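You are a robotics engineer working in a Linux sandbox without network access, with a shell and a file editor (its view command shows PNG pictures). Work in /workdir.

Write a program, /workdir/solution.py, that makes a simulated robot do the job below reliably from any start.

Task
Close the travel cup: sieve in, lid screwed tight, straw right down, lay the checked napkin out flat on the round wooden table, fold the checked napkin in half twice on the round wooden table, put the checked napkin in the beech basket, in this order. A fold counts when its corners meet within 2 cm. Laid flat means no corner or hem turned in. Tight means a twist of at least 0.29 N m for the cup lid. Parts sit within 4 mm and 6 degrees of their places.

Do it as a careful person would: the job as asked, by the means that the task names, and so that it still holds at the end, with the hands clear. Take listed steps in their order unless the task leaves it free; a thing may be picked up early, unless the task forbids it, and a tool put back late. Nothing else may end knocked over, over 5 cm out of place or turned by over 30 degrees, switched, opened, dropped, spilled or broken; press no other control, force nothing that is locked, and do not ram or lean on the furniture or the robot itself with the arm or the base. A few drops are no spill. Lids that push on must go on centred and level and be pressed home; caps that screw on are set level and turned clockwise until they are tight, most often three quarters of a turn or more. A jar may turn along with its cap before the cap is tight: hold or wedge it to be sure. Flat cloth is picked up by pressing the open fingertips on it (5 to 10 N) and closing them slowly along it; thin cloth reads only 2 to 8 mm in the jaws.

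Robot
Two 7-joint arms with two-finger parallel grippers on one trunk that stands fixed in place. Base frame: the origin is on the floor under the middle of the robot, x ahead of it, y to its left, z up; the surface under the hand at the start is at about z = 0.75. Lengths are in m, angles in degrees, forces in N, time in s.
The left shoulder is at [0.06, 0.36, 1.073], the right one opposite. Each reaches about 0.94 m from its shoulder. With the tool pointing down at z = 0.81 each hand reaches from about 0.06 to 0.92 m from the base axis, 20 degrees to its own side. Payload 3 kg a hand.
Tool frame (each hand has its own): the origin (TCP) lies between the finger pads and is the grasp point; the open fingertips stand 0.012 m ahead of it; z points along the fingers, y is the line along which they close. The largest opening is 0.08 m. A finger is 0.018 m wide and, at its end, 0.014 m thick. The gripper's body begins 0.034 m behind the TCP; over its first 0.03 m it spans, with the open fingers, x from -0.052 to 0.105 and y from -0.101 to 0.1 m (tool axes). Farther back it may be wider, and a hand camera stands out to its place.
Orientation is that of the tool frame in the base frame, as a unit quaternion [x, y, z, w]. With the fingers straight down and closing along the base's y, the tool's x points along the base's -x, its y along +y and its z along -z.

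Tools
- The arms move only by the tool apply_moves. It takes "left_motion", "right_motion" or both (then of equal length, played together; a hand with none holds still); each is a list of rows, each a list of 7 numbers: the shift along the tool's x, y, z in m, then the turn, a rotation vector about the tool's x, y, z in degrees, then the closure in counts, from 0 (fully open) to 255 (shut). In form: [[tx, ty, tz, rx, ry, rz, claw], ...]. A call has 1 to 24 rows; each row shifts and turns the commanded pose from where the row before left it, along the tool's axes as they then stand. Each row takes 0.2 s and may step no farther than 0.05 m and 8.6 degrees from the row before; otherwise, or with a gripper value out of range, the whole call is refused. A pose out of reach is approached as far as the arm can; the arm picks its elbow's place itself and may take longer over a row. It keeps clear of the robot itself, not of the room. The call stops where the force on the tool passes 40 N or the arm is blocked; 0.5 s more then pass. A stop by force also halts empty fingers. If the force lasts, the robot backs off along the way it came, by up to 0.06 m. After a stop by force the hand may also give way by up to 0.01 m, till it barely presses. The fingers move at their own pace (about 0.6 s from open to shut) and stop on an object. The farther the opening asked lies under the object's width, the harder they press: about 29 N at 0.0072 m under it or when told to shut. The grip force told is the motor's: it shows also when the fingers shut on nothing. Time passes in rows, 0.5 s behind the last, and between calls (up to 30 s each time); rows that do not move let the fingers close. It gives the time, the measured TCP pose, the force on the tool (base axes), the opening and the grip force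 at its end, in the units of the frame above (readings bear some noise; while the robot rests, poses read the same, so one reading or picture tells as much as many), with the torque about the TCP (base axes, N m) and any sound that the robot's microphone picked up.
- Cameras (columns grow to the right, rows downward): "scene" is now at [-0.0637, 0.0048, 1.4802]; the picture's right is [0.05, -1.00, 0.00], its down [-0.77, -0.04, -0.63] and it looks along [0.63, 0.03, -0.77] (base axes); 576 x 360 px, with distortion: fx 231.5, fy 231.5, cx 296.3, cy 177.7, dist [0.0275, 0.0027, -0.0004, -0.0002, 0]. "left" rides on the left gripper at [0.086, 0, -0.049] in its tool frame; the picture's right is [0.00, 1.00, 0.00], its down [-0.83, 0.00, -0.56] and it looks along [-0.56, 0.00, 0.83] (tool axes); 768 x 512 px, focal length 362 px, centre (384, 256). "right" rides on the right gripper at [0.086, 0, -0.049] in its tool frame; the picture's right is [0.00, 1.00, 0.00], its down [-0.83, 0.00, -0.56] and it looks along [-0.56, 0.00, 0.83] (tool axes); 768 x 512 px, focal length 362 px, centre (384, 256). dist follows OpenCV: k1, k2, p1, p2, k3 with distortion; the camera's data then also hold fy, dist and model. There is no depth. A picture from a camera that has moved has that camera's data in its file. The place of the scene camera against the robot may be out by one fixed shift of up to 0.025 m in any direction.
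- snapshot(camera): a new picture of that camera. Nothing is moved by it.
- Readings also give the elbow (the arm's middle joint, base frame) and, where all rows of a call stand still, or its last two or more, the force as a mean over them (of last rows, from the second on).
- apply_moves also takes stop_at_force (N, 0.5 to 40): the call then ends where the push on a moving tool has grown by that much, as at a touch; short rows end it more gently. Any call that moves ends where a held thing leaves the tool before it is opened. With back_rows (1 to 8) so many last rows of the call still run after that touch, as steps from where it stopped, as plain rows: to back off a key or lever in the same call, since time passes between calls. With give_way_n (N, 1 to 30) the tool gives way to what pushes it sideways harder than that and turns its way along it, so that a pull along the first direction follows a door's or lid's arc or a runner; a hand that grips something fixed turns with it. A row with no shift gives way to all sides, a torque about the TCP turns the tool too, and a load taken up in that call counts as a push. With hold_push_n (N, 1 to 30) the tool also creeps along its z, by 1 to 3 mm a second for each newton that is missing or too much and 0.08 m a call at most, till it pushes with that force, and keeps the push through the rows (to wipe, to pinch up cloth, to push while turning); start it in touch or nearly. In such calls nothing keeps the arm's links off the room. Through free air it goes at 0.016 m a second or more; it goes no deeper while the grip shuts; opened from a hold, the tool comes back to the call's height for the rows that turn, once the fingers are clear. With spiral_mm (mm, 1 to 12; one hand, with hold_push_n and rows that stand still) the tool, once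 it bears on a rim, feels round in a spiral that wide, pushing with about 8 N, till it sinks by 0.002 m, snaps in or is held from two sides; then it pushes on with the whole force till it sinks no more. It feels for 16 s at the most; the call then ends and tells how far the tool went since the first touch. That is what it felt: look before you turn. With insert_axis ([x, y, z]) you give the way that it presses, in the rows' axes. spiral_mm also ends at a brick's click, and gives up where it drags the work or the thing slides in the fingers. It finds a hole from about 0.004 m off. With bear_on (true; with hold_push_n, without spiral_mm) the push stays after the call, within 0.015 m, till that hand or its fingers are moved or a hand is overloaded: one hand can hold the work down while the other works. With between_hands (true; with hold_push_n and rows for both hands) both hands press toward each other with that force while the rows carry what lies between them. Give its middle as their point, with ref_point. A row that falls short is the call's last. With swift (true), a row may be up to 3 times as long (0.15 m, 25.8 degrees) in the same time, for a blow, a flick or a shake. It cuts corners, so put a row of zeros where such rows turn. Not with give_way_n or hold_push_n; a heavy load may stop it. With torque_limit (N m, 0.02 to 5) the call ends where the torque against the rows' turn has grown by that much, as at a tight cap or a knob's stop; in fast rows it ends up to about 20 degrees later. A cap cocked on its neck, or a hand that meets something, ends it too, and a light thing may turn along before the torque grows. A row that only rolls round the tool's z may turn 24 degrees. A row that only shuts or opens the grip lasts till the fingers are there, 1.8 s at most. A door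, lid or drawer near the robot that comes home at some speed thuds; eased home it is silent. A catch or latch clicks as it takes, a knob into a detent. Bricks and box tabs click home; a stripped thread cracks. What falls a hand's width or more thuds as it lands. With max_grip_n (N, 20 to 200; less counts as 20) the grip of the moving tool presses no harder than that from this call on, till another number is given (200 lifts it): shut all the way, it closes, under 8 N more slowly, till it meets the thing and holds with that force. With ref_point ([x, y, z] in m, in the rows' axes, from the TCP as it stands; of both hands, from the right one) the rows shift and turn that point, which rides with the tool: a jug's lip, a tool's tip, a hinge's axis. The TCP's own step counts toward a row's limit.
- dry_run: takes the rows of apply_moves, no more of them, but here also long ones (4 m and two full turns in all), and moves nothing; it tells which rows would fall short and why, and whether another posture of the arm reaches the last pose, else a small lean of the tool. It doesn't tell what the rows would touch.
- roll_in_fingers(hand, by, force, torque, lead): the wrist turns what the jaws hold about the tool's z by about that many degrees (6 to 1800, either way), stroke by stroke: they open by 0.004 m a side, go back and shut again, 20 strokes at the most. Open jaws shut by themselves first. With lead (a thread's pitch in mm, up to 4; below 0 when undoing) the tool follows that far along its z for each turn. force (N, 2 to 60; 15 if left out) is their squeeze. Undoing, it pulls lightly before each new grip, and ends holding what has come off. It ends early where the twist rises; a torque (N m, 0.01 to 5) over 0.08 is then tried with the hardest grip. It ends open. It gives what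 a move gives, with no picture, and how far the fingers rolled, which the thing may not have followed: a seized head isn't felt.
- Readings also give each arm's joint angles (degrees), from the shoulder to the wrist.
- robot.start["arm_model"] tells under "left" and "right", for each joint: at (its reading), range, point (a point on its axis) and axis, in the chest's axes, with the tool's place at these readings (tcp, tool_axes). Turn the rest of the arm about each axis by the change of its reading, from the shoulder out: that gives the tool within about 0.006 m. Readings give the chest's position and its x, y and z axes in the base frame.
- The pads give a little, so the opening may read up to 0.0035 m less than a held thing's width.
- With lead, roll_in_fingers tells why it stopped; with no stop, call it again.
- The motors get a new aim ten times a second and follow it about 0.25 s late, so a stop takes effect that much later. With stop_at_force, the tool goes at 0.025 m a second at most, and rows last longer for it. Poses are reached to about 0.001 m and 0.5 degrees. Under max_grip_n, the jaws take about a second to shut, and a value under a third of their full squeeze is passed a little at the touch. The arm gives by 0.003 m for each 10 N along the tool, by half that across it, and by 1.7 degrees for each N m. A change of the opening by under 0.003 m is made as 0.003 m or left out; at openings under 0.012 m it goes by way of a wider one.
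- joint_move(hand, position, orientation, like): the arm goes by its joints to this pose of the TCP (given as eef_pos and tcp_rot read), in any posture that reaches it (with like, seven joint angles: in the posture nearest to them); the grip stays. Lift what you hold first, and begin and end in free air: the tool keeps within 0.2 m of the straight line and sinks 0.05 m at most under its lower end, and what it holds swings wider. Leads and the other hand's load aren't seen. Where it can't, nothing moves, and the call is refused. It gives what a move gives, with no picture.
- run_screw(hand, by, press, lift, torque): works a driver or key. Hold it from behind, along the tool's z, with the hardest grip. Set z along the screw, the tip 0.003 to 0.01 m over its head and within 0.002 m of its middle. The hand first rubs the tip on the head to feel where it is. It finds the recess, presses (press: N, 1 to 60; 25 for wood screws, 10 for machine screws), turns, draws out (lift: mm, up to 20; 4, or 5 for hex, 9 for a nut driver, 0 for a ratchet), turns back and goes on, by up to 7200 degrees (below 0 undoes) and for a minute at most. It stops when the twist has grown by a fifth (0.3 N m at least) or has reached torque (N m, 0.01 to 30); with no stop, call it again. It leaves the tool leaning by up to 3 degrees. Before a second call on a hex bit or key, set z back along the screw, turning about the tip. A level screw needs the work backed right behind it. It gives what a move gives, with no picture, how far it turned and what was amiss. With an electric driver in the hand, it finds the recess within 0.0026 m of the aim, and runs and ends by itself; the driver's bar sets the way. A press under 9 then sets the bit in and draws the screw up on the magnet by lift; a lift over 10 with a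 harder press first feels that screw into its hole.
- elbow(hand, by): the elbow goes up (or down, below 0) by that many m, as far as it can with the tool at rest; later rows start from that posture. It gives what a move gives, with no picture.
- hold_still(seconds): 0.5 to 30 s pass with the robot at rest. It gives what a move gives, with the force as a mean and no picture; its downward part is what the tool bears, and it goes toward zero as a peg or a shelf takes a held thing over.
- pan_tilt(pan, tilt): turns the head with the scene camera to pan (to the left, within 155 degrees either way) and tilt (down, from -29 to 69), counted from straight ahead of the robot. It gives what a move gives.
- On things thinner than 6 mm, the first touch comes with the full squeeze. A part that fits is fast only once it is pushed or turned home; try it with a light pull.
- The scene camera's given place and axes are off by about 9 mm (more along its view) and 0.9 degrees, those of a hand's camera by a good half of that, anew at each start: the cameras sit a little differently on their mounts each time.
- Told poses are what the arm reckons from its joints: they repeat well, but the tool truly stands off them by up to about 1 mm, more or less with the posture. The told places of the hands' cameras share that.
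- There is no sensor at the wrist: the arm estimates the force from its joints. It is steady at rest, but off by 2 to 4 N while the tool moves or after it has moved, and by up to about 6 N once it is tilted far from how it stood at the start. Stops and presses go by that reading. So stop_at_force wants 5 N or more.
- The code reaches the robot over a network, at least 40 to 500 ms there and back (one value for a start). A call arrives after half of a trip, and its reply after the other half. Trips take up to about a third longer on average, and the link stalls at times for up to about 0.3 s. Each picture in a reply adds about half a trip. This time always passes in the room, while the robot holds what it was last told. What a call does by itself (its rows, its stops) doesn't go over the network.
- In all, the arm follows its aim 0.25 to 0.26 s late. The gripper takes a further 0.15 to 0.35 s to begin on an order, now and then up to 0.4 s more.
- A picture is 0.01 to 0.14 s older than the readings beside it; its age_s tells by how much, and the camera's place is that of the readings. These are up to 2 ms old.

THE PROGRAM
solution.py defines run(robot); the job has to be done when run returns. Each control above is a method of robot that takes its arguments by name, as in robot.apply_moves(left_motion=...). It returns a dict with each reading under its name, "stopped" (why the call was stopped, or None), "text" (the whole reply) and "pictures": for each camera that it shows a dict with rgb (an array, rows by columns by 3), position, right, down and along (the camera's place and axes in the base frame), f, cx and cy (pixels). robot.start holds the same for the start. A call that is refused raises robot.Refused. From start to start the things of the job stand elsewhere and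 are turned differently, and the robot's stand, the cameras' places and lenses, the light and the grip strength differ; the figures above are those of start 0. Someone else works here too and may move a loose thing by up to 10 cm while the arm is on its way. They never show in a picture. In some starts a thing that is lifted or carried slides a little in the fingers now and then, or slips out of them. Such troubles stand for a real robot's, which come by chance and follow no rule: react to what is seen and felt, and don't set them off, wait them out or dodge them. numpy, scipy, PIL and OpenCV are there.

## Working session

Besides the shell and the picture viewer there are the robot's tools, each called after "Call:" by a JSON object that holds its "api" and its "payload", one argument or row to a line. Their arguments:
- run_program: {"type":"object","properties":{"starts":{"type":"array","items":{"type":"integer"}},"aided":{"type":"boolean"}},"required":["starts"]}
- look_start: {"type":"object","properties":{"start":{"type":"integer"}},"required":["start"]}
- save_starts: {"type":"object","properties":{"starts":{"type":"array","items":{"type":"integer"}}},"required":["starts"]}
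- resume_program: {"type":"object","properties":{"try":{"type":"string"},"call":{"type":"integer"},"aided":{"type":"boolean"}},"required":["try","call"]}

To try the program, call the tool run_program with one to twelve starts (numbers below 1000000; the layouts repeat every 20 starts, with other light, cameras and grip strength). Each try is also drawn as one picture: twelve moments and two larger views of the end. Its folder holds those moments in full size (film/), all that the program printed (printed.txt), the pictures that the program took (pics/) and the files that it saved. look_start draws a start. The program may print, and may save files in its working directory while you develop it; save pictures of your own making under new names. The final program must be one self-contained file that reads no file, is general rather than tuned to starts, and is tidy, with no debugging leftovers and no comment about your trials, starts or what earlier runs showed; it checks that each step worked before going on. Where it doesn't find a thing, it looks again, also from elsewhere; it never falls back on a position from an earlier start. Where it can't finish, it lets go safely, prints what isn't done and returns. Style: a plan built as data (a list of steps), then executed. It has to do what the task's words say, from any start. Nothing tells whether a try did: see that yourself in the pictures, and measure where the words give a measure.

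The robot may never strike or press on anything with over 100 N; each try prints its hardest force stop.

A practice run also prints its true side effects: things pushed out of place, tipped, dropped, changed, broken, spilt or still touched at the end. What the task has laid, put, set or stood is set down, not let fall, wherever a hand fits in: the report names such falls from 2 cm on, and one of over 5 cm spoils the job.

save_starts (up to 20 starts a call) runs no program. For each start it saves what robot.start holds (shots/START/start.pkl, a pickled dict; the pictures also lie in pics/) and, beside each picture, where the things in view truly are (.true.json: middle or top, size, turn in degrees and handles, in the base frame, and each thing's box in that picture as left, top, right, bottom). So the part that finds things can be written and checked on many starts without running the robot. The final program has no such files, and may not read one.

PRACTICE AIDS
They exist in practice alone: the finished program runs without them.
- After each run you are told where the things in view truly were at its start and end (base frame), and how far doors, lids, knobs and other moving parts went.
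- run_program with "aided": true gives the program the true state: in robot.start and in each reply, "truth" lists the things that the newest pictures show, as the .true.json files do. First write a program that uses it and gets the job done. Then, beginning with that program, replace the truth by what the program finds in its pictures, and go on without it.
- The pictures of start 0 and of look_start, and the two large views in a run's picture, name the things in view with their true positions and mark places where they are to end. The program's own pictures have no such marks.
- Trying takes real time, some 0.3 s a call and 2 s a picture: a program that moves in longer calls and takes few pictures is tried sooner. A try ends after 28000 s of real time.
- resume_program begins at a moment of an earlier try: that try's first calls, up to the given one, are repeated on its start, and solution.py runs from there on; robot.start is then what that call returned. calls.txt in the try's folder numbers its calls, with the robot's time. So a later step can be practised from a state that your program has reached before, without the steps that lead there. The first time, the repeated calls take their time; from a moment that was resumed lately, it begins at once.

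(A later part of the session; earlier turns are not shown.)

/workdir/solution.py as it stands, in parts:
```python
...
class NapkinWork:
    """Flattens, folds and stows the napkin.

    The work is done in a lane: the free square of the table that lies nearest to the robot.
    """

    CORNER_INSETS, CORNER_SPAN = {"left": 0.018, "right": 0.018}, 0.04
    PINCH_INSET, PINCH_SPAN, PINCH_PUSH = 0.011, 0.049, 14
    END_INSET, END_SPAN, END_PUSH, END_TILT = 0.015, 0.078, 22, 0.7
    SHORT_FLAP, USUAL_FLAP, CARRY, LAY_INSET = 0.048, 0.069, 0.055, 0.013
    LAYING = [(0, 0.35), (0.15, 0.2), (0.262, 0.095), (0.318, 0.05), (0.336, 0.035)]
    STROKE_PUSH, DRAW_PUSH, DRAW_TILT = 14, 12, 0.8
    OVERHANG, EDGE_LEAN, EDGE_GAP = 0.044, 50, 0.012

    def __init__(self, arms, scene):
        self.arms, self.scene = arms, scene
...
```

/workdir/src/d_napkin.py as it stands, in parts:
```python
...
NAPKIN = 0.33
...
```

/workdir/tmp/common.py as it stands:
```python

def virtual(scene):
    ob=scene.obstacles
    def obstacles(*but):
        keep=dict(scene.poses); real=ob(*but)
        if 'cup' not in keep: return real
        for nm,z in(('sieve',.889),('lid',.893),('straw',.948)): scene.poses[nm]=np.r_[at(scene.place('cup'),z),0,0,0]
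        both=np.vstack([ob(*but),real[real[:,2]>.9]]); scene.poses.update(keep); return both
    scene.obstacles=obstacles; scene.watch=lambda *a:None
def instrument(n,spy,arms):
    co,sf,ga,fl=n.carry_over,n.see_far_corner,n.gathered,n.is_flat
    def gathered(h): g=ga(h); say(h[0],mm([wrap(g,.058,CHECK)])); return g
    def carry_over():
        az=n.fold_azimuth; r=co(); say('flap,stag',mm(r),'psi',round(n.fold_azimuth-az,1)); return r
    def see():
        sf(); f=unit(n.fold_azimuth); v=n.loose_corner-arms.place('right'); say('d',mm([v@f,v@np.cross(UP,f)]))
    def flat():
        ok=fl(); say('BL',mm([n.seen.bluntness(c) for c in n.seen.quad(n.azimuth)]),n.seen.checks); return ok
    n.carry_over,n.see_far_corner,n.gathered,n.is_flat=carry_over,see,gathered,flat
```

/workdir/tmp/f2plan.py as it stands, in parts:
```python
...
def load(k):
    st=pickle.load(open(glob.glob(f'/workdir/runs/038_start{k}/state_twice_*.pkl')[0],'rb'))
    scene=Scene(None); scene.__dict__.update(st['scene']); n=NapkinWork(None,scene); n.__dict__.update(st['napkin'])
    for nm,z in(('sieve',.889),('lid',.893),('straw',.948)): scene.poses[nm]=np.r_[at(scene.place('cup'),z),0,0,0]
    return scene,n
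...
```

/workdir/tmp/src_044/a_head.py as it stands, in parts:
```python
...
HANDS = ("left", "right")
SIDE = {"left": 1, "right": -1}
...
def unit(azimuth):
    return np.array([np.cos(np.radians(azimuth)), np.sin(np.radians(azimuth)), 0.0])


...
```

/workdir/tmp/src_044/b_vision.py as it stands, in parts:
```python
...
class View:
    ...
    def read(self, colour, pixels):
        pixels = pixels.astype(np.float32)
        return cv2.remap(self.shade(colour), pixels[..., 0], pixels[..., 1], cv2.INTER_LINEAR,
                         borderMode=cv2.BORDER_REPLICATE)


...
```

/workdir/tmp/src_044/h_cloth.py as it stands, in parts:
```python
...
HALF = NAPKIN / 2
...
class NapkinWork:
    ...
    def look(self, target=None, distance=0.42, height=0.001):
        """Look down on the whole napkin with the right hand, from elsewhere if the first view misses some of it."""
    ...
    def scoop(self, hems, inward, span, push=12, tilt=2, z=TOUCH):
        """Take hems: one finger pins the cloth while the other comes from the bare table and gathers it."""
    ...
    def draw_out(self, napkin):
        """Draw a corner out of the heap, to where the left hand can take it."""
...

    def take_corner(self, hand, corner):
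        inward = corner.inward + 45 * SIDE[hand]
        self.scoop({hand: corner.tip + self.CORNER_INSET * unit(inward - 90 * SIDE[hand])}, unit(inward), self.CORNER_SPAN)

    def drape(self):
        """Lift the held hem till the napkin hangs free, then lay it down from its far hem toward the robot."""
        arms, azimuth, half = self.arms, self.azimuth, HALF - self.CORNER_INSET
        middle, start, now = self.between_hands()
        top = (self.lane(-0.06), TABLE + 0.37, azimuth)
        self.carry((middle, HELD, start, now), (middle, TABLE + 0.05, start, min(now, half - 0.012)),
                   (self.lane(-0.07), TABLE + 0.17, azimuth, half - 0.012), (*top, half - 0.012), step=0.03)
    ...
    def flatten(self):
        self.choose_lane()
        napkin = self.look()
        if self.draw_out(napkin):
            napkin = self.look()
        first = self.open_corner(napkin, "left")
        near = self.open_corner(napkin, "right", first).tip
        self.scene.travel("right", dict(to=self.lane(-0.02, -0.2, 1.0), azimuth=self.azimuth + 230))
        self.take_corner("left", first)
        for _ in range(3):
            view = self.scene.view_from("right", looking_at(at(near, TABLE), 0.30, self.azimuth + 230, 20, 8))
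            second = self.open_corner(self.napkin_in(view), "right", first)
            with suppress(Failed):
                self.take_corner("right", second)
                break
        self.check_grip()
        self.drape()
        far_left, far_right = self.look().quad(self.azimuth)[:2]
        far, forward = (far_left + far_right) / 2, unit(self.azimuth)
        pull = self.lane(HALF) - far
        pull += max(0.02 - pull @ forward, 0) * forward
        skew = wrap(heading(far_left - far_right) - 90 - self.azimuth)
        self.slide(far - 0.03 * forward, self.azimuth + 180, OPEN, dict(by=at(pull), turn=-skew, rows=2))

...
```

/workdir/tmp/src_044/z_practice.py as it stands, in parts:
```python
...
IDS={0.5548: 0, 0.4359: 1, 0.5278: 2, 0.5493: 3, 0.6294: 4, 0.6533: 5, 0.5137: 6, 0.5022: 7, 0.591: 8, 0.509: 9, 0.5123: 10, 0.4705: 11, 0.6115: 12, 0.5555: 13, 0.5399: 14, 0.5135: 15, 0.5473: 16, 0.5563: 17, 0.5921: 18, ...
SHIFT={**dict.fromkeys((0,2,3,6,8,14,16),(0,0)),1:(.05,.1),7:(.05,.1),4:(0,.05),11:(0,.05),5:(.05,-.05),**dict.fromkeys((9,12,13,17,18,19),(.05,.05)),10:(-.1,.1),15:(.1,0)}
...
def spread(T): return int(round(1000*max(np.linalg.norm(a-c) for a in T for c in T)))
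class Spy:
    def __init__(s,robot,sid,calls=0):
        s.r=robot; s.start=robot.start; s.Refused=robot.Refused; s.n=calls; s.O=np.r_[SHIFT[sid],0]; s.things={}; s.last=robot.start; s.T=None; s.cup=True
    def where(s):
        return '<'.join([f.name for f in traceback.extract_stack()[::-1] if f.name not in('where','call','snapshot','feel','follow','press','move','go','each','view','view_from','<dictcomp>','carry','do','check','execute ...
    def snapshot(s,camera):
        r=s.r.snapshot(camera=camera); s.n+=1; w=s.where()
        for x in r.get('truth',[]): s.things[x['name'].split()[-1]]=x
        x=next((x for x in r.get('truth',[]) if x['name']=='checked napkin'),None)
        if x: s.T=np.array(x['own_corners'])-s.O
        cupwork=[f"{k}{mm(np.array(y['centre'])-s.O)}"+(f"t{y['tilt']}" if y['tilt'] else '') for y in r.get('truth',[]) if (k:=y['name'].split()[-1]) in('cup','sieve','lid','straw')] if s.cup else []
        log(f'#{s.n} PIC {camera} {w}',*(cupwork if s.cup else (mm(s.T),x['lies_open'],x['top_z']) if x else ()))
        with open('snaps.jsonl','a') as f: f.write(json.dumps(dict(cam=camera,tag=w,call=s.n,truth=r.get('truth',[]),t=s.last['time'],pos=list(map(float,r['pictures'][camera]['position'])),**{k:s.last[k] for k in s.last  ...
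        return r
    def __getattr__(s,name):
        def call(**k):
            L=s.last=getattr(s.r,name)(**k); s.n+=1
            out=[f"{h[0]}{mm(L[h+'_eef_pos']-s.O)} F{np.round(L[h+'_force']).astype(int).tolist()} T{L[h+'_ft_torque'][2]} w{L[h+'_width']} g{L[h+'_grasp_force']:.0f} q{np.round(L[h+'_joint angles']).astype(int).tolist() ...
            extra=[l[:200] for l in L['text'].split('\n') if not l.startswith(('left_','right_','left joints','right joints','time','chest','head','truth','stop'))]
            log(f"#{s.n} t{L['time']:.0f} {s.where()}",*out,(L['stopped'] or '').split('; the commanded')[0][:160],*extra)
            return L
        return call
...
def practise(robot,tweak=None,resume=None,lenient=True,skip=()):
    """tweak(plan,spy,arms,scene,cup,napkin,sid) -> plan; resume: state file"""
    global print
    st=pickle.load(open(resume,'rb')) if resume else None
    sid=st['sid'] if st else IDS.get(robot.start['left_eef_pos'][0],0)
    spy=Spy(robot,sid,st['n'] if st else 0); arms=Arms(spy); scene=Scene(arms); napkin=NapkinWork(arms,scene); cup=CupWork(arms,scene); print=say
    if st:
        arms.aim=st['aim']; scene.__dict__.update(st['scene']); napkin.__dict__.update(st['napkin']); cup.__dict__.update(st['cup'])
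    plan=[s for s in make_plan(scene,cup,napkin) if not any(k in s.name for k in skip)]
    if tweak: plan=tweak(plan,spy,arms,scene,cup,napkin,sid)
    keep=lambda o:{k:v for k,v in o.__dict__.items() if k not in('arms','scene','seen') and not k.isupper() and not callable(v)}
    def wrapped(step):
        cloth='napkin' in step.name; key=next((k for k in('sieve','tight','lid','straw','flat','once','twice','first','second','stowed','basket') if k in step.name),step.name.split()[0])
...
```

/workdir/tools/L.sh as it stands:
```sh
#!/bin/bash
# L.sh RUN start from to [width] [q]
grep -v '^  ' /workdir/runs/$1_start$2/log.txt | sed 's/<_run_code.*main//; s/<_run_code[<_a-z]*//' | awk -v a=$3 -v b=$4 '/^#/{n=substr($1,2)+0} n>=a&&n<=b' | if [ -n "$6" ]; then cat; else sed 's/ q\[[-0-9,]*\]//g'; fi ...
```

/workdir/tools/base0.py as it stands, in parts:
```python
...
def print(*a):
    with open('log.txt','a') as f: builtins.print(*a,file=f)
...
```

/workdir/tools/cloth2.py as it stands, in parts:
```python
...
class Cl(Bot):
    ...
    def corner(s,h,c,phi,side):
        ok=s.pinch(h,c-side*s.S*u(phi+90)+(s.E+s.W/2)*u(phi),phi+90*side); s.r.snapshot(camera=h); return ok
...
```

```bash
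cd /workdir && cat src/d_napkin.py; tools/L.sh 046 6 71 125 | cut -c1-200 | grep -v '^#.*q\[' | head -50
```

```text
# ---------------------------------------------------------------- the napkin

NAPKIN = 0.33
CHECK = NAPKIN / 10
STRIPE = 0.0112

Corner = namedtuple("Corner", "tip inward white_hems doubt")
# A place on the outline, the way out there, and how far the top layer ends short of it.
Hem = namedtuple("Hem", "place outward short")


def band(inside, white_hem):
    """Whether the checks are green this far inside a hem of that kind."""
    return inside % CHECK > STRIPE if white_hem else inside % CHECK < CHECK - STRIPE


def seam(view, point, along, across, from_white, others=()):
    """How far along from a point the pattern starts anew, as at a white hem or as at a green one.

    The stripes are read over two checks' length round the point, on a band that runs across from it.
    """
    s, t = np.meshgrid(np.arange(-1, 1, 0.02) * CHECK, np.arange(0.003, 0.029, 0.001))
    pixels = view.pixels(point + s[..., None] * along + t[..., None] * across)
    tone = np.ma.masked_array(view.read(green, pixels), ~view.shows(pixels, others))
    pallor = (tone.mean(1, keepdims=True) - tone).filled(0)
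    stripe = np.angle(np.sum(pallor * np.exp(2j * np.pi * s / CHECK))) / (2 * np.pi) * CHECK
    return wrap(stripe + (-0.5 if from_white else 0.5) * STRIPE, 0, CHECK)


class Napkin:
    """The napkin as one view shows it: its outline at height z, counter-clockwise in 1 mm steps."""

    def __init__(self, view, near, others=(), z=TABLE + 0.001, colour=pale):
        self.view, self.z, self.others = view, z, list(others)
        ground = grid(at(near, z), 0.35, 0.001)
        pixels = view.pixels(ground)
        free = view.shows(pixels, self.others).astype(np.uint8)
        checks = cv2.morphologyEx(free & (view.read(green, pixels) > 0.035), cv2.MORPH_OPEN, np.ones((3, 3)))
        if checks.sum() < 1500:
            raise Failed("the napkin is not in view")
        away, tone = cv2.distanceTransform(1 - checks, cv2.DIST_L2, 5), view.read(colour, pixels)
        wood = np.median(tone[(free > 0) & (away > 18) & (away < 40)])
        cloth = ndimage.binary_fill_holes((free > 0) & (away < 17) & (tone > wood + 0.035))
        labels, count = ndimage.label(cv2.morphologyEx(cloth.astype(np.uint8), cv2.MORPH_OPEN, np.ones((2, 2))))
        worth = checks / (0.02 + length((ground - near)[..., :2])) ** 2
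        cloth = labels == 1 + np.argmax(ndimage.sum(worth, labels, range(1, count + 1)))
        rim = max(cv2.findContours(cloth.astype(np.uint8), cv2.RETR_EXTERNAL, cv2.CHAIN_APPROX_NONE)[0], key=len)
        rim = ndimage.gaussian_filter1d(ground[rim[:, 0, 1], rim[:, 0, 0]], 1.0, axis=0, mode="wrap")
        run = np.r_[0, np.cumsum(length(np.diff(rim, axis=0)))]
        self.outline = np.stack([np.interp(np.arange(0, run[-1], 0.001), run, column) for column in rim.T], 1)
        self.normals = np.cross(normed(np.roll(self.outline, -6, 0) - np.roll(self.outline, 6, 0)), UP)
        self.area, self.middle = cloth.sum() * 1e-6, ground[cloth].mean(0)
        self.whole = view.shows(view.pixels(self.middle + 1.03 * (self.outline - self.middle))).all()
        self.green_level = 0.45 * np.median(view.read(green, pixels)[cloth & (checks > 0)])
        labels, count = ndimage.label(ndimage.binary_erosion(cloth & self.is_green(ground), iterations=2))
        sizes = np.bincount(labels.ravel())[1:]
        self.checks = int(np.sum((sizes > 130) & (sizes < 650)))

    def is_green(self, points):
        return self.view.read(green, self.view.pixels(points)) > self.green_level

    def meeting(self, index, first, last):
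        """Where the hems on both sides of a point of the outline would meet, and the ways they run from there.

        They are judged between `first` and `last` mm from the point.
        """
        hems = [self.outline[(index + way * np.arange(first, last)) % len(self.outline)] for way in (1, -1)]
        ways = [np.linalg.svd(hem - hem.mean(0))[2][0] for hem in hems]
        ways = [way * np.sign(way @ (hem.mean(0) - self.outline[index])) for way, hem in zip(ways, hems)]
        back = np.linalg.lstsq(np.stack([ways[0], -ways[1]], 1), hems[1].mean(0) - hems[0].mean(0), rcond=None)[0]
        return hems[0].mean(0) + back[0] * ways[0], ways

    def bluntness(self, corner):
        """How much of a corner's tip is missing from the outline."""
        index = length(self.outline - corner).argmin()
        tips = [self.meeting(index, *stretch)[0] for stretch in ((20, 55), (25, 80))]
        return max(((tip - self.outline) @ normed(tip - self.middle)).min() for tip in tips)

    def corners(self):
        """The napkin's own corners that lie open: square, sharp, and with the checks running along their hems."""
        outline, found = self.outline, []
        ahead, behind = np.roll(outline, -15, 0) - outline, np.roll(outline, 15, 0) - outline
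        angles = (heading(behind.T) - heading(ahead.T)) % 360
        for i in np.nonzero((angles == ndimage.minimum_filter1d(angles, 31, mode="wrap")) & (angles < 130))[0]:
            tip, ways = self.meeting(i, 4, 26)
            s, t = np.meshgrid(*[np.arange(0.003, 0.029, 0.001)] * 2)
            seen = self.is_green(tip + s[..., None] * ways[0] + t[..., None] * ways[1])
            wrong, white = min((np.mean(seen != (band(s, a) & band(t, b))), a + b) for a in (0, 1) for b in (0, 1))
            doubt = wrong + abs(ways[0] @ ways[1] - 0.08) / 2 + 30 * length(outline - tip).min()
            found.append(Corner(tip, heading(ways[0] + ways[1]), white, doubt))
        return sorted(found, key=lambda corner: corner.doubt)

    def has_white_hem(self, outward):
        """Whether the hem that faces this way is the white one, rather than the hem opposite."""
        shares = [self.is_green(self.outline[self.normals @ way > 0.9] - 0.005 * way).mean() for way in (outward, -outward)]
        return shares[0] < shares[1]

    def top_corner(self, tip, inward, white_hems):
        """The corner of the top layer near a corner of the outline, and how well the checks there bear it out.

        `inward` holds the azimuths that lead in from the layer's two hems, `white_hems` the kinds of these.
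        """
        s, t = np.meshgrid(np.arange(-0.004, 0.125, 0.001), np.arange(-0.008, 0.09, 0.001), indexing="ij")
        u, v = s[:70, :70] - s.min(), t[:70, :70] - t.min()
        fade = np.exp(-np.hypot(u, v) / 0.04)
        checks = np.float32(((band(u, white_hems[0]) & band(v, white_hems[1])) - 0.5) * fade / fade.sum())
        best = (-np.inf, None, 0.0)
        for skews in itertools.product((-6, 0, 6), repeat=2):
            points = tip + s[..., None] * unit(inward[0] + skews[0]) + t[..., None] * unit(inward[1] + skews[1])
            agree = 0.5 + 2 * cv2.matchTemplate(np.float32(self.is_green(points) - 0.5), checks, cv2.TM_CCORR)
            worth = agree - 3.5 * s[:len(agree), :1]
            cell = np.unravel_index(worth.argmax(), worth.shape)
            best = max(best, (worth[cell], points[cell], agree[cell]), key=lambda found: found[0])
        return best[1:]

    def hems(self, tip, inward, white_hems):
        """How the layers meet at the two hems next to a corner of the outline."""
        top, support = self.top_corner(tip, inward, white_hems)
        if support < 0.7:
            raise Failed("the top layer's corner is not to be seen")
        ways = [unit(azimuth) for azimuth in inward]
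        places = [self.edge(top + 0.02 * way + 0.016 * other, -way) for way, other in (ways, ways[::-1])]
        return [Hem(place, -way, (top - place) @ way) for place, way in zip(places, ways)]

    def edge(self, point, outward, band=0.008):
        """The outline's farthest place from `point` in a direction."""
        offsets = self.outline - point
        near = (np.abs(offsets @ np.cross(UP, outward)) < band) & (offsets @ outward > 0)
        if not near.any():
            raise Failed("the napkin does not lie where it should")
        return at(point + np.percentile(offsets[near] @ outward, 75) * outward, self.z)

    def tip(self, near, outward, within=0.04):
        """The outline's outermost point near a place, or None where it cannot be seen."""
        points = self.outline[length((self.outline - near)[:, :2]) < within]
        if not len(points):
            return None
        tip = points[(points @ outward).argmax()]
        clear = self.view.shows(self.view.pixels(tip + circles((0.004, 0.0), count=8))).all()
        return tip if clear and length((tip - near)[:2]) < within - 0.003 else None

    def quad(self, azimuth):
        """Where the four sides meet: far left, far right, near right and near left, looking along the azimuth."""
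        box = cv2.minAreaRect((self.outline[:, :2] * 1000).astype(np.float32))
        forward, lines = wrap(box[2], azimuth, 90), []
        for side in range(4):
            outward, along = unit(forward + 90 - 90 * side), unit(forward - 90 * side)
            out, run = self.outline @ outward, self.outline @ along
            keep = (self.normals @ outward > 0.85) & (out > out.max() - 0.04)
            if keep.sum() < 40:
                raise Failed("the napkin has no straight sides")
            slope, offset = np.polyfit(run[keep], out[keep], 1)
            lines.append(np.r_[(outward - slope * along)[:2], offset])
        pairs = np.array([[lines[side], lines[(side + 1) % 4]] for side in range(4)])
        return np.array([at(np.linalg.solve(pair[:, :2], pair[:, 2]), self.z) for pair in pairs])

#72 t150 travel<look<flatten r[605,-366,1091] F[0,-2,-1] T-0.12 w0.08 g0 
#73 PIC right look<flatten [[728,-201,751],[716,-531,751],[387,-532,751],[404,-208,751]] 0.97 0.763
#74 t153 travel<flatten r[528,-566,1000] F[0,-1,-1] T-0.23 w0.08 g0 
#75 t156 travel<land<take_up l[416,-238,834] F[0,1,0] T-0.15 w0.0401 g0 
#76 t157 land<take_up<scoop l[417,-238,765] F[0,0,2] T-0.14 w0.0401 g0 
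#77 t159 land<take_up<scoop l[417,-238,764] F[0,2,8] T-0.16 w0.0402 g0 
#78 t161 take_up<scoop<take_corner l[434,-242,764] F[-2,1,12] T-0.03 w0.0036 g6 
#79 t163 take_up<scoop<take_corner l[434,-240,776] F[0,-1,1] T-0.16 w0.0023 g3 
#80 t165 travel<flatten r[407,-509,973] F[3,-2,0] T-0.15 w0.08 g0 
#81 PIC right flatten [[729,-201,751],[717,-531,751],[385,-529,751],[435,-215,775]] 0.94 0.778
#82 t168 travel<land<take_up r[402,-512,836] F[-1,-1,0] T0.0 w0.04 g0 
#83 t170 land<take_up<scoop r[402,-512,766] F[0,-3,-1] T0.1 w0.04 g0 
#84 t171 land<take_up<scoop r[402,-512,763] F[-1,-1,8] T0.04 w0.0401 g0 
#85 t172 take_up<scoop<take_corner r[407,-513,763] F[0,-1,0] T-0.17 w0.024 g0 stopped in row 4 (right hand): the force on the tool passed its limit at 40 N (the readings are from after the stop)
#86 t174 take_up<scoop<take_corner r[409,-513,763] F[-4,3,16] T-0.03 w0.01 g0 stopped in row 3 (right hand): the force on the tool passed its limit at 40 N (the readings are from after the stop)
#87 t175 take_up<scoop<take_corner r[414,-514,763] F[0,-1,3] T0.14 w0.0021 g22 
#88 t177 take_up<scoop<take_corner r[414,-514,778] F[-1,-2,-1] T-0.11 w0.0021 g22 
#89 t178 drape<flatten l[433,-254,787] F[-2,-1,0] T0.0 w0.0023 g3 r[414,-501,790] F[0,-2,-2] T-0.04 w0.0021 g22 
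#90 t181 drape<flatten l[488,-242,1120] F[0,-1,2] T-0.05 w0.0023 g3 r[489,-490,1121] F[-1,-2,-1] T0.04 w0.0021 g22 
#91 t182 drape<flatten l[487,-228,1120] F[1,-1,0] T-0.19 w0.0023 g3 r[489,-505,1120] F[0,0,-1] T0.02 w0.0021 g22 
#92 t186 drape<flatten l[742,-242,1102] F[0,-3,-1] T0.14 w0.0022 g3 r[744,-514,1100] F[1,-2,-2] T-0.04 w0.0021 g22 
#93 t188 drape<flatten l[743,-241,1101] F[-1,-2,-1] T0.0 w0.0022 g3 r[744,-514,1100] F[0,-2,-2] T-0.04 w0.0021 g22 
#94 t192 drape<flatten l[409,-238,784] F[-1,0,0] T-0.2 w0.0022 g2 r[407,-513,785] F[1,0,-2] T0.08 w0.0021 g23 
#95 t195 drape<flatten l[383,-238,809] F[0,1,1] T0.03 w0.0602 g0 r[382,-513,810] F[0,-1,-1] T-0.12 w0.06 g0 
#96 t196 lift_off<drape<flatten l[355,-210,949] F[0,1,2] T-0.06 w0.0602 g0 r[353,-542,949] F[2,-2,0] T-0.08 w0.06 g0 
#97 t199 travel<keep_left_clear<look l[398,44,999] F[0,1,1] T-0.07 w0.08 g0 
#98 t203 travel<look<flatten r[606,-366,1090] F[-2,0,0] T-0.08 w0.079 g0 
#99 PIC right look<flatten [[705,-193,751],[703,-523,751],[374,-532,751],[384,-205,754]] 0.98 0.768
#100 t206 travel<look<flatten r[597,-362,1141] F[0,-3,0] T-0.19 w0.079 g0 
#101 PIC right look<flatten [[705,-193,751],[703,-523,751],[374,-532,751],[384,-205,754]] 0.98 0.768
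#102 t209 travel<land<slide r[676,-356,834] F[0,0,0] T0.02 w0.079 g0 
#103 t210 land<slide<flatten r[676,-357,766] F[0,-2,-1] T0.07 w0.079 g0 
#104 t212 land<slide<flatten r[678,-357,763] F[-2,-2,8] T0.14 w0.079 g0 
#105 t213 slide<flatten r[697,-366,763] F[-2,0,8] T0.11 w0.0789 g0 
#106 t214 slide<flatten r[697,-366,817] F[0,-1,-1] T-0.18 w0.079 g0 
#107 t217 travel<look<is_flat r[606,-366,1091] F[-1,-2,-2] T-0.13 w0.079 g0 
#108 PIC right look<is_flat [[726,-202,751],[719,-533,751],[388,-535,751],[402,-208,754]] 0.98 0.767
SAY FLAT 0.98 [559,-370]
STEP fold the napkin once 108
#109 t226 travel<land<take_up r[553,-523,835] F[0,0,0] T-0.02 w0.048 g0 
#110 t230 travel<land<take_up l[558,-214,835] F[-1,1,2] T0.01 w0.049 g0 
#111 t231 land<take_up<pinch_midline l[557,-214,767] F[1,0,2] T0.03 w0.049 g0 r[553,-523,768] F[0,-3,-1] T0.04 w0.048 g0 
#112 t232 land<take_up<pinch_midline l[558,-214,764] F[-1,2,6] T0.07 w0.0491 g0 r[554,-523,763] F[-2,-2,9] T-0.13 w0.048 g1 
#113 t238 take_up<pinch_midline<fold_once l[558,-216,764] F[-2,0,14] T-0.03 w0.0047 g5 r[555,-523,763] F[1,-2,14] T0.11 w0.0026 g4 
#114 t240 take_up<pinch_midline<fold_once l[558,-214,773] F[0,0,0] T-0.07 w0.0021 g22 r[552,-523,774] F[0,0,-2] T-0.21 w0.0024 g4 
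#115 t243 fold_once l[583,-218,949] F[1,0,1] T0.0 w0.0021 g22 r[584,-527,947] F[2,-3,-2] T-0.07 w0.0024 g4 
#116 t244 fold_once l[582,-218,948] F[0,0,0] T0.08 w0.0021 g22 r[584,-527,948] F[1,-3,-2] T-0.09 w0.0024 g4 
#117 t249 fold_once l[391,-218,772] F[-1,0,1] T-0.01 w0.0021 g22 r[392,-527,772] F[1,-2,-1] T-0.01 w0.0024 g4 
#118 t252 fold_once l[362,-218,800] F[-1,0,1] T-0.18 w0.0301 g0 r[362,-527,800] F[1,0,-2] T-0.05 w0.0304 g0 
#119 t253 lift_off<fold_once l[334,-188,939] F[0,0,0] T-0.05 w0.0301 g0 r[334,-555,941] F[1,-1,-2] T-0.13 w0.0304 g0 
```

```bash
cd /workdir && cp -r src tmp/src_046 && python3 - <<'E'
import re
p='src/h_cloth.py'; s=open(p).read()
s=s.replace('''    CORNER_INSETS, CORNER_SPAN = {"left": 0.018, "right": 0.018}, 0.04
''','''    CORNER_INSET, DEEP_INSET, CORNER_SPAN = 0.018, 0.04, 0.04
''')
s=s.replace('''    def take_corner(self, hand, corner):
        inward = corner.inward + 45 * SIDE[hand]
        hem = corner.tip + self.CORNER_INSETS[hand] * unit(inward - 90 * SIDE[hand])
        self.scoop({hand: hem}, unit(inward), self.CORNER_SPAN)

    def drape(self):
        """Lift the held hem till the napkin hangs free, then lay it down from its far hem toward the robot."""
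        arms, azimuth, (left, right) = self.arms, self.azimuth, map(self.CORNER_INSETS.get, HANDS)
        half, across = HALF - (left + right) / 2, (right - left) / 2
''','''    def take_corner(self, hand, corner, inset):
        inward = corner.inward + 45 * SIDE[hand]
        self.scoop({hand: corner.tip + inset * unit(inward - 90 * SIDE[hand])}, unit(inward), self.CORNER_SPAN)

    def drape(self, left_inset, right_inset):
        """Lift the held hem till the napkin hangs free, then lay it down from its far hem toward the robot."""
        arms, azimuth = self.arms, self.azimuth
        half, across = HALF - (left_inset + right_inset) / 2, (right_inset - left_inset) / 2
''')
s=s.replace('''        napkin = self.look()
        if self.draw_out(napkin):
            napkin = self.look()
        first =''','''        napkin = self.look()
        inset = self.DEEP_INSET if napkin.area > 0.85 * NAPKIN ** 2 else self.CORNER_INSET
        if self.draw_out(napkin):
            napkin = self.look()
        first =''')
s=s.replace('''self.take_corner("left", first)''','''self.take_corner("left", first, inset)''')
s=s.replace('''self.take_corner("right", second)''','''self.take_corner("right", second, self.CORNER_INSET)''')
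s=s.replace('''        self.drape()
''','''        self.drape(inset, self.CORNER_INSET)
''')
open(p,'w').write(s)
E
cat tmp/common.py - > tmp/x47.py <<'E'
def tweak(plan,spy,arms,scene,cup,n,sid):
    instrument(n,spy,arms); return plan
SKIP=()
def run(robot): practise(robot,tweak,lenient=False,skip=SKIP)
E
tools/build.sh tmp/x47.py; cat tools/smoke.py | head -30; timeout 500 python3 tools/smoke.py 0 2>&1 | tail -15
```

```text
2070 solution.py
"""smoke test: kinematic fake robot with a flat rendered table; napkin state from the calling step"""
import sys,os,pickle,json,traceback,time; sys.path.insert(0,'/workdir/tools')
import numpy as np,cv2
from fake import Fake; from vis import load; from snaps import snaps
from scipy.spatial.transform import Rotation as Rot
os.makedirs('/workdir/tmp/dry',exist_ok=True); os.chdir('/workdir/tmp/dry'); os.system('rm -f log.txt snaps.jsonl')
G={}; exec(compile(open('/workdir/solution.py').read(),'solution.py','exec'),G)
k=int(sys.argv[1]); O=np.r_[G['SHIFT'][k],0]; S=snaps(f'/workdir/runs/032_start{k}')
mount=pickle.load(open('/workdir/tmp/cal021b.pkl','rb'))
real=lambda cam,tag:[load(s['file']) for s in S if s['cam']==cam and s['tag']==tag]
class F(Fake):
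    near={}; rect=None; draped=1e9
    def __init__(s,k):
        super().__init__(k); s.worst=1
    def apply_moves(s,**kw):
        for h in('left','right'):
            if h+'_motion' in kw:
                p=np.array(s.st[h+'_eef_pos']); R=Rot.from_quat(s.st[h+'_tcp_rot'])
                for r in kw[h+'_motion']:
                    p=p+R.apply(r[:3]); R=R*Rot.from_rotvec(r[3:6],degrees=True); f=R.as_matrix()[:,2]; w=p-0.207*f-G['SHOULDER'][h]
                    sp=min(0.719-np.hypot(w@f,np.linalg.norm(np.cross(w,f))-0.088),np.hypot(w@f,np.linalg.norm(np.cross(w,f))-0.088)-0.21)
                    if sp<0.0: print('\nREACH',h,round(sp,3),np.round(p-O,3),[x.name for x in traceback.extract_stack()[-8:-1]]); break
                    sc=G.get('SC')
                    if sc and 'block' in sc.poses and (step:=[x.name for x in traceback.extract_stack()]) :
                        q=((sc.obstacles()-p)@R.as_matrix())[:,None]; B=G['hand_boxes'](0.08*(1-r[6]/255)); c=np.linalg.norm(np.maximum(np.maximum(B[:,0::2]-q,q-B[:,1::2]),0),axis=2).min()
                        key=h[0]+':'+'<'.join(x for x in step[::-1] if x not in('apply_moves','call','feel','move','go','each','practise','run','<module>','sl','dr','do','execute'))
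                        if c<min(0.014,s.near.get(key,(1,))[0]): s.near[key]=(round(float(c),4),G['mm'](p-O))
        return super().apply_moves(**kw)
    def joint_move(s,**k): s.st[k['hand']+'_eef_pos']=np.array(k['position']); s.st[k['hand']+'_tcp_rot']=np.array(k['orientation']); return dict(s.st)
    def snapshot(s,camera):

robot time 239 cpu 25
NEAR l:follow<travel<land<take_up<pinch_midline<fold_once (0.0095, '[550,-211,835]')
NEAR l:follow<land<take_up<pinch_midline<fold_once (0.0075, '[550,-211,767]')
NEAR r:follow<land<take_up<pinch_midline<fold_once (0.0065, '[550,-521,777]')
NEAR l:follow<press<land<take_up<pinch_midline<fold_once (0.0075, '[550,-211,767]')
NEAR r:follow<press<land<take_up<pinch_midline<fold_once (0.0065, '[550,-521,767]')
NEAR l:follow<take_up<pinch_midline<fold_once (0.0078, '[550,-211,767]')
NEAR r:follow<take_up<pinch_midline<fold_once (0.0065, '[550,-521,767]')
NEAR l:follow<carry<fold_once (0.0081, '[586,-215,918]')
NEAR r:follow<carry<fold_once (0.009, '[550,-520,797]')
NEAR r:follow<land<draw_top<even_out (0.0122, '[515,-505,767]')
NEAR r:follow<press<land<draw_top<even_out (0.0122, '[515,-505,767]')
NEAR r:follow<draw_top<even_out (0.0122, '[516,-505,767]')
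NEAR r:follow<lay_in_basket<stow (0.0108, '[577,-730,785]')
```

```bash
cd /workdir && python3 - <<'E'
import pickle
s=pickle.load(open('shots/5/start.pkl','rb')); print(s.keys())
import json,glob
print([(x['name'],x.get('centre')) for x in json.load(open(glob.glob('shots/0/pics/*scene*.true.json')[0]))] if isinstance(json.load(open(glob.glob('shots/0/pics/*scene*.true.json')[0])),list) else json.load(open(glob.glob('shots/0/pics/*scene*.true.json')[0])).keys())
E
cat tools/says.sh
```

```text
dict_keys(['stopped', 'text', 'time', 'left_eef_pos', 'left_tcp_rot', 'left_force', 'left_ft_torque', 'left_width', 'left_grasp_force', 'left_joint angles', 'left_elbow', 'right_eef_pos', 'right_tcp_rot', 'right_force', 'right_ft_torque', 'right_width', 'right_grasp_force', 'right_joint angles', 'right_elbow', 'chest position', 'chest axes', 'head pan, tilt', 'pictures', 'arm_model'])
dict_keys(['time_s', 'things'])
#!/bin/bash
for d in /workdir/runs/$1_start*; do echo "== ${d##*start}: $(grep -h '^SAY\|^HEMS\|^SIDES' $d/log.txt | sed 's/^SAY //; s/^SIDES /S/; s/^HEMS \(\[[^]]*\]\).*/h\1/' | tail -n +2 | tr '\n' ' ' | cut -c1-${2:-900})"; done
```

```bash
cd /workdir && python3 - <<'E'
import json,glob
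for k in (0,5,10): print([(x['name'],x.get('centre')) for x in json.load(open(glob.glob(f'shots/{k}/pics/*scene*.true.json')[0]))['things']])
E
python3 - <<'E'
p='/workdir/src/z_practice.py'; s=open(p).read()
s=s.replace("sid=st['sid'] if st else IDS.get(robot.start['left_eef_pos'][0],0)","sid=st['sid'] if st else layout_of(robot.start)")
s=s.replace("class Spy:","""def layout_of(start):
    ref={'basket':(.651,-.656),'tray':(.656,-.101),'cup':(.611,-.141)}
    for x in start.get('truth',[]):
        k=x['name'].split()[-1]
        if k in ref and 'centre' in x: return min(SHIFT,key=lambda i:np.hypot(*(np.array(x['centre'][:2])-ref[k]-SHIFT[i])))
    return 0
class Spy:""")
open(p,'w').write(s)
E
tools/build.sh tmp/x47.py
```

```text
[('travel cup', [0.611, -0.141, 0.814]), ('pip sieve', [0.708, -0.143, 0.773]), ('drinking straw', [0.711, -0.056, 0.849]), ('cup lid', [0.611, -0.054, 0.774]), ('checked napkin', [0.548, -0.379, 0.767]), ('round wooden table', None), ('beech basket inside', None), ('cup tray', [0.656, -0.101, 0.772])]
[('travel cup', [0.661, -0.191, 0.814]), ('pip sieve', [0.758, -0.193, 0.773]), ('drinking straw', [0.761, -0.106, 0.849]), ('cup lid', [0.661, -0.104, 0.774]), ('checked napkin', [0.598, -0.429, 0.767]), ('round wooden table', None), ('beech basket inside', None)]
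[('travel cup', [0.511, -0.041, 0.814]), ('pip sieve', [0.608, -0.043, 0.773]), ('drinking straw', [0.611, 0.044, 0.849]), ('cup lid', [0.511, 0.046, 0.774]), ('checked napkin', [0.448, -0.279, 0.767]), ('round wooden table', None), ('beech basket inside', None), ('cup tray', [0.556, -0.001, 0.772])]
2076 solution.py
```

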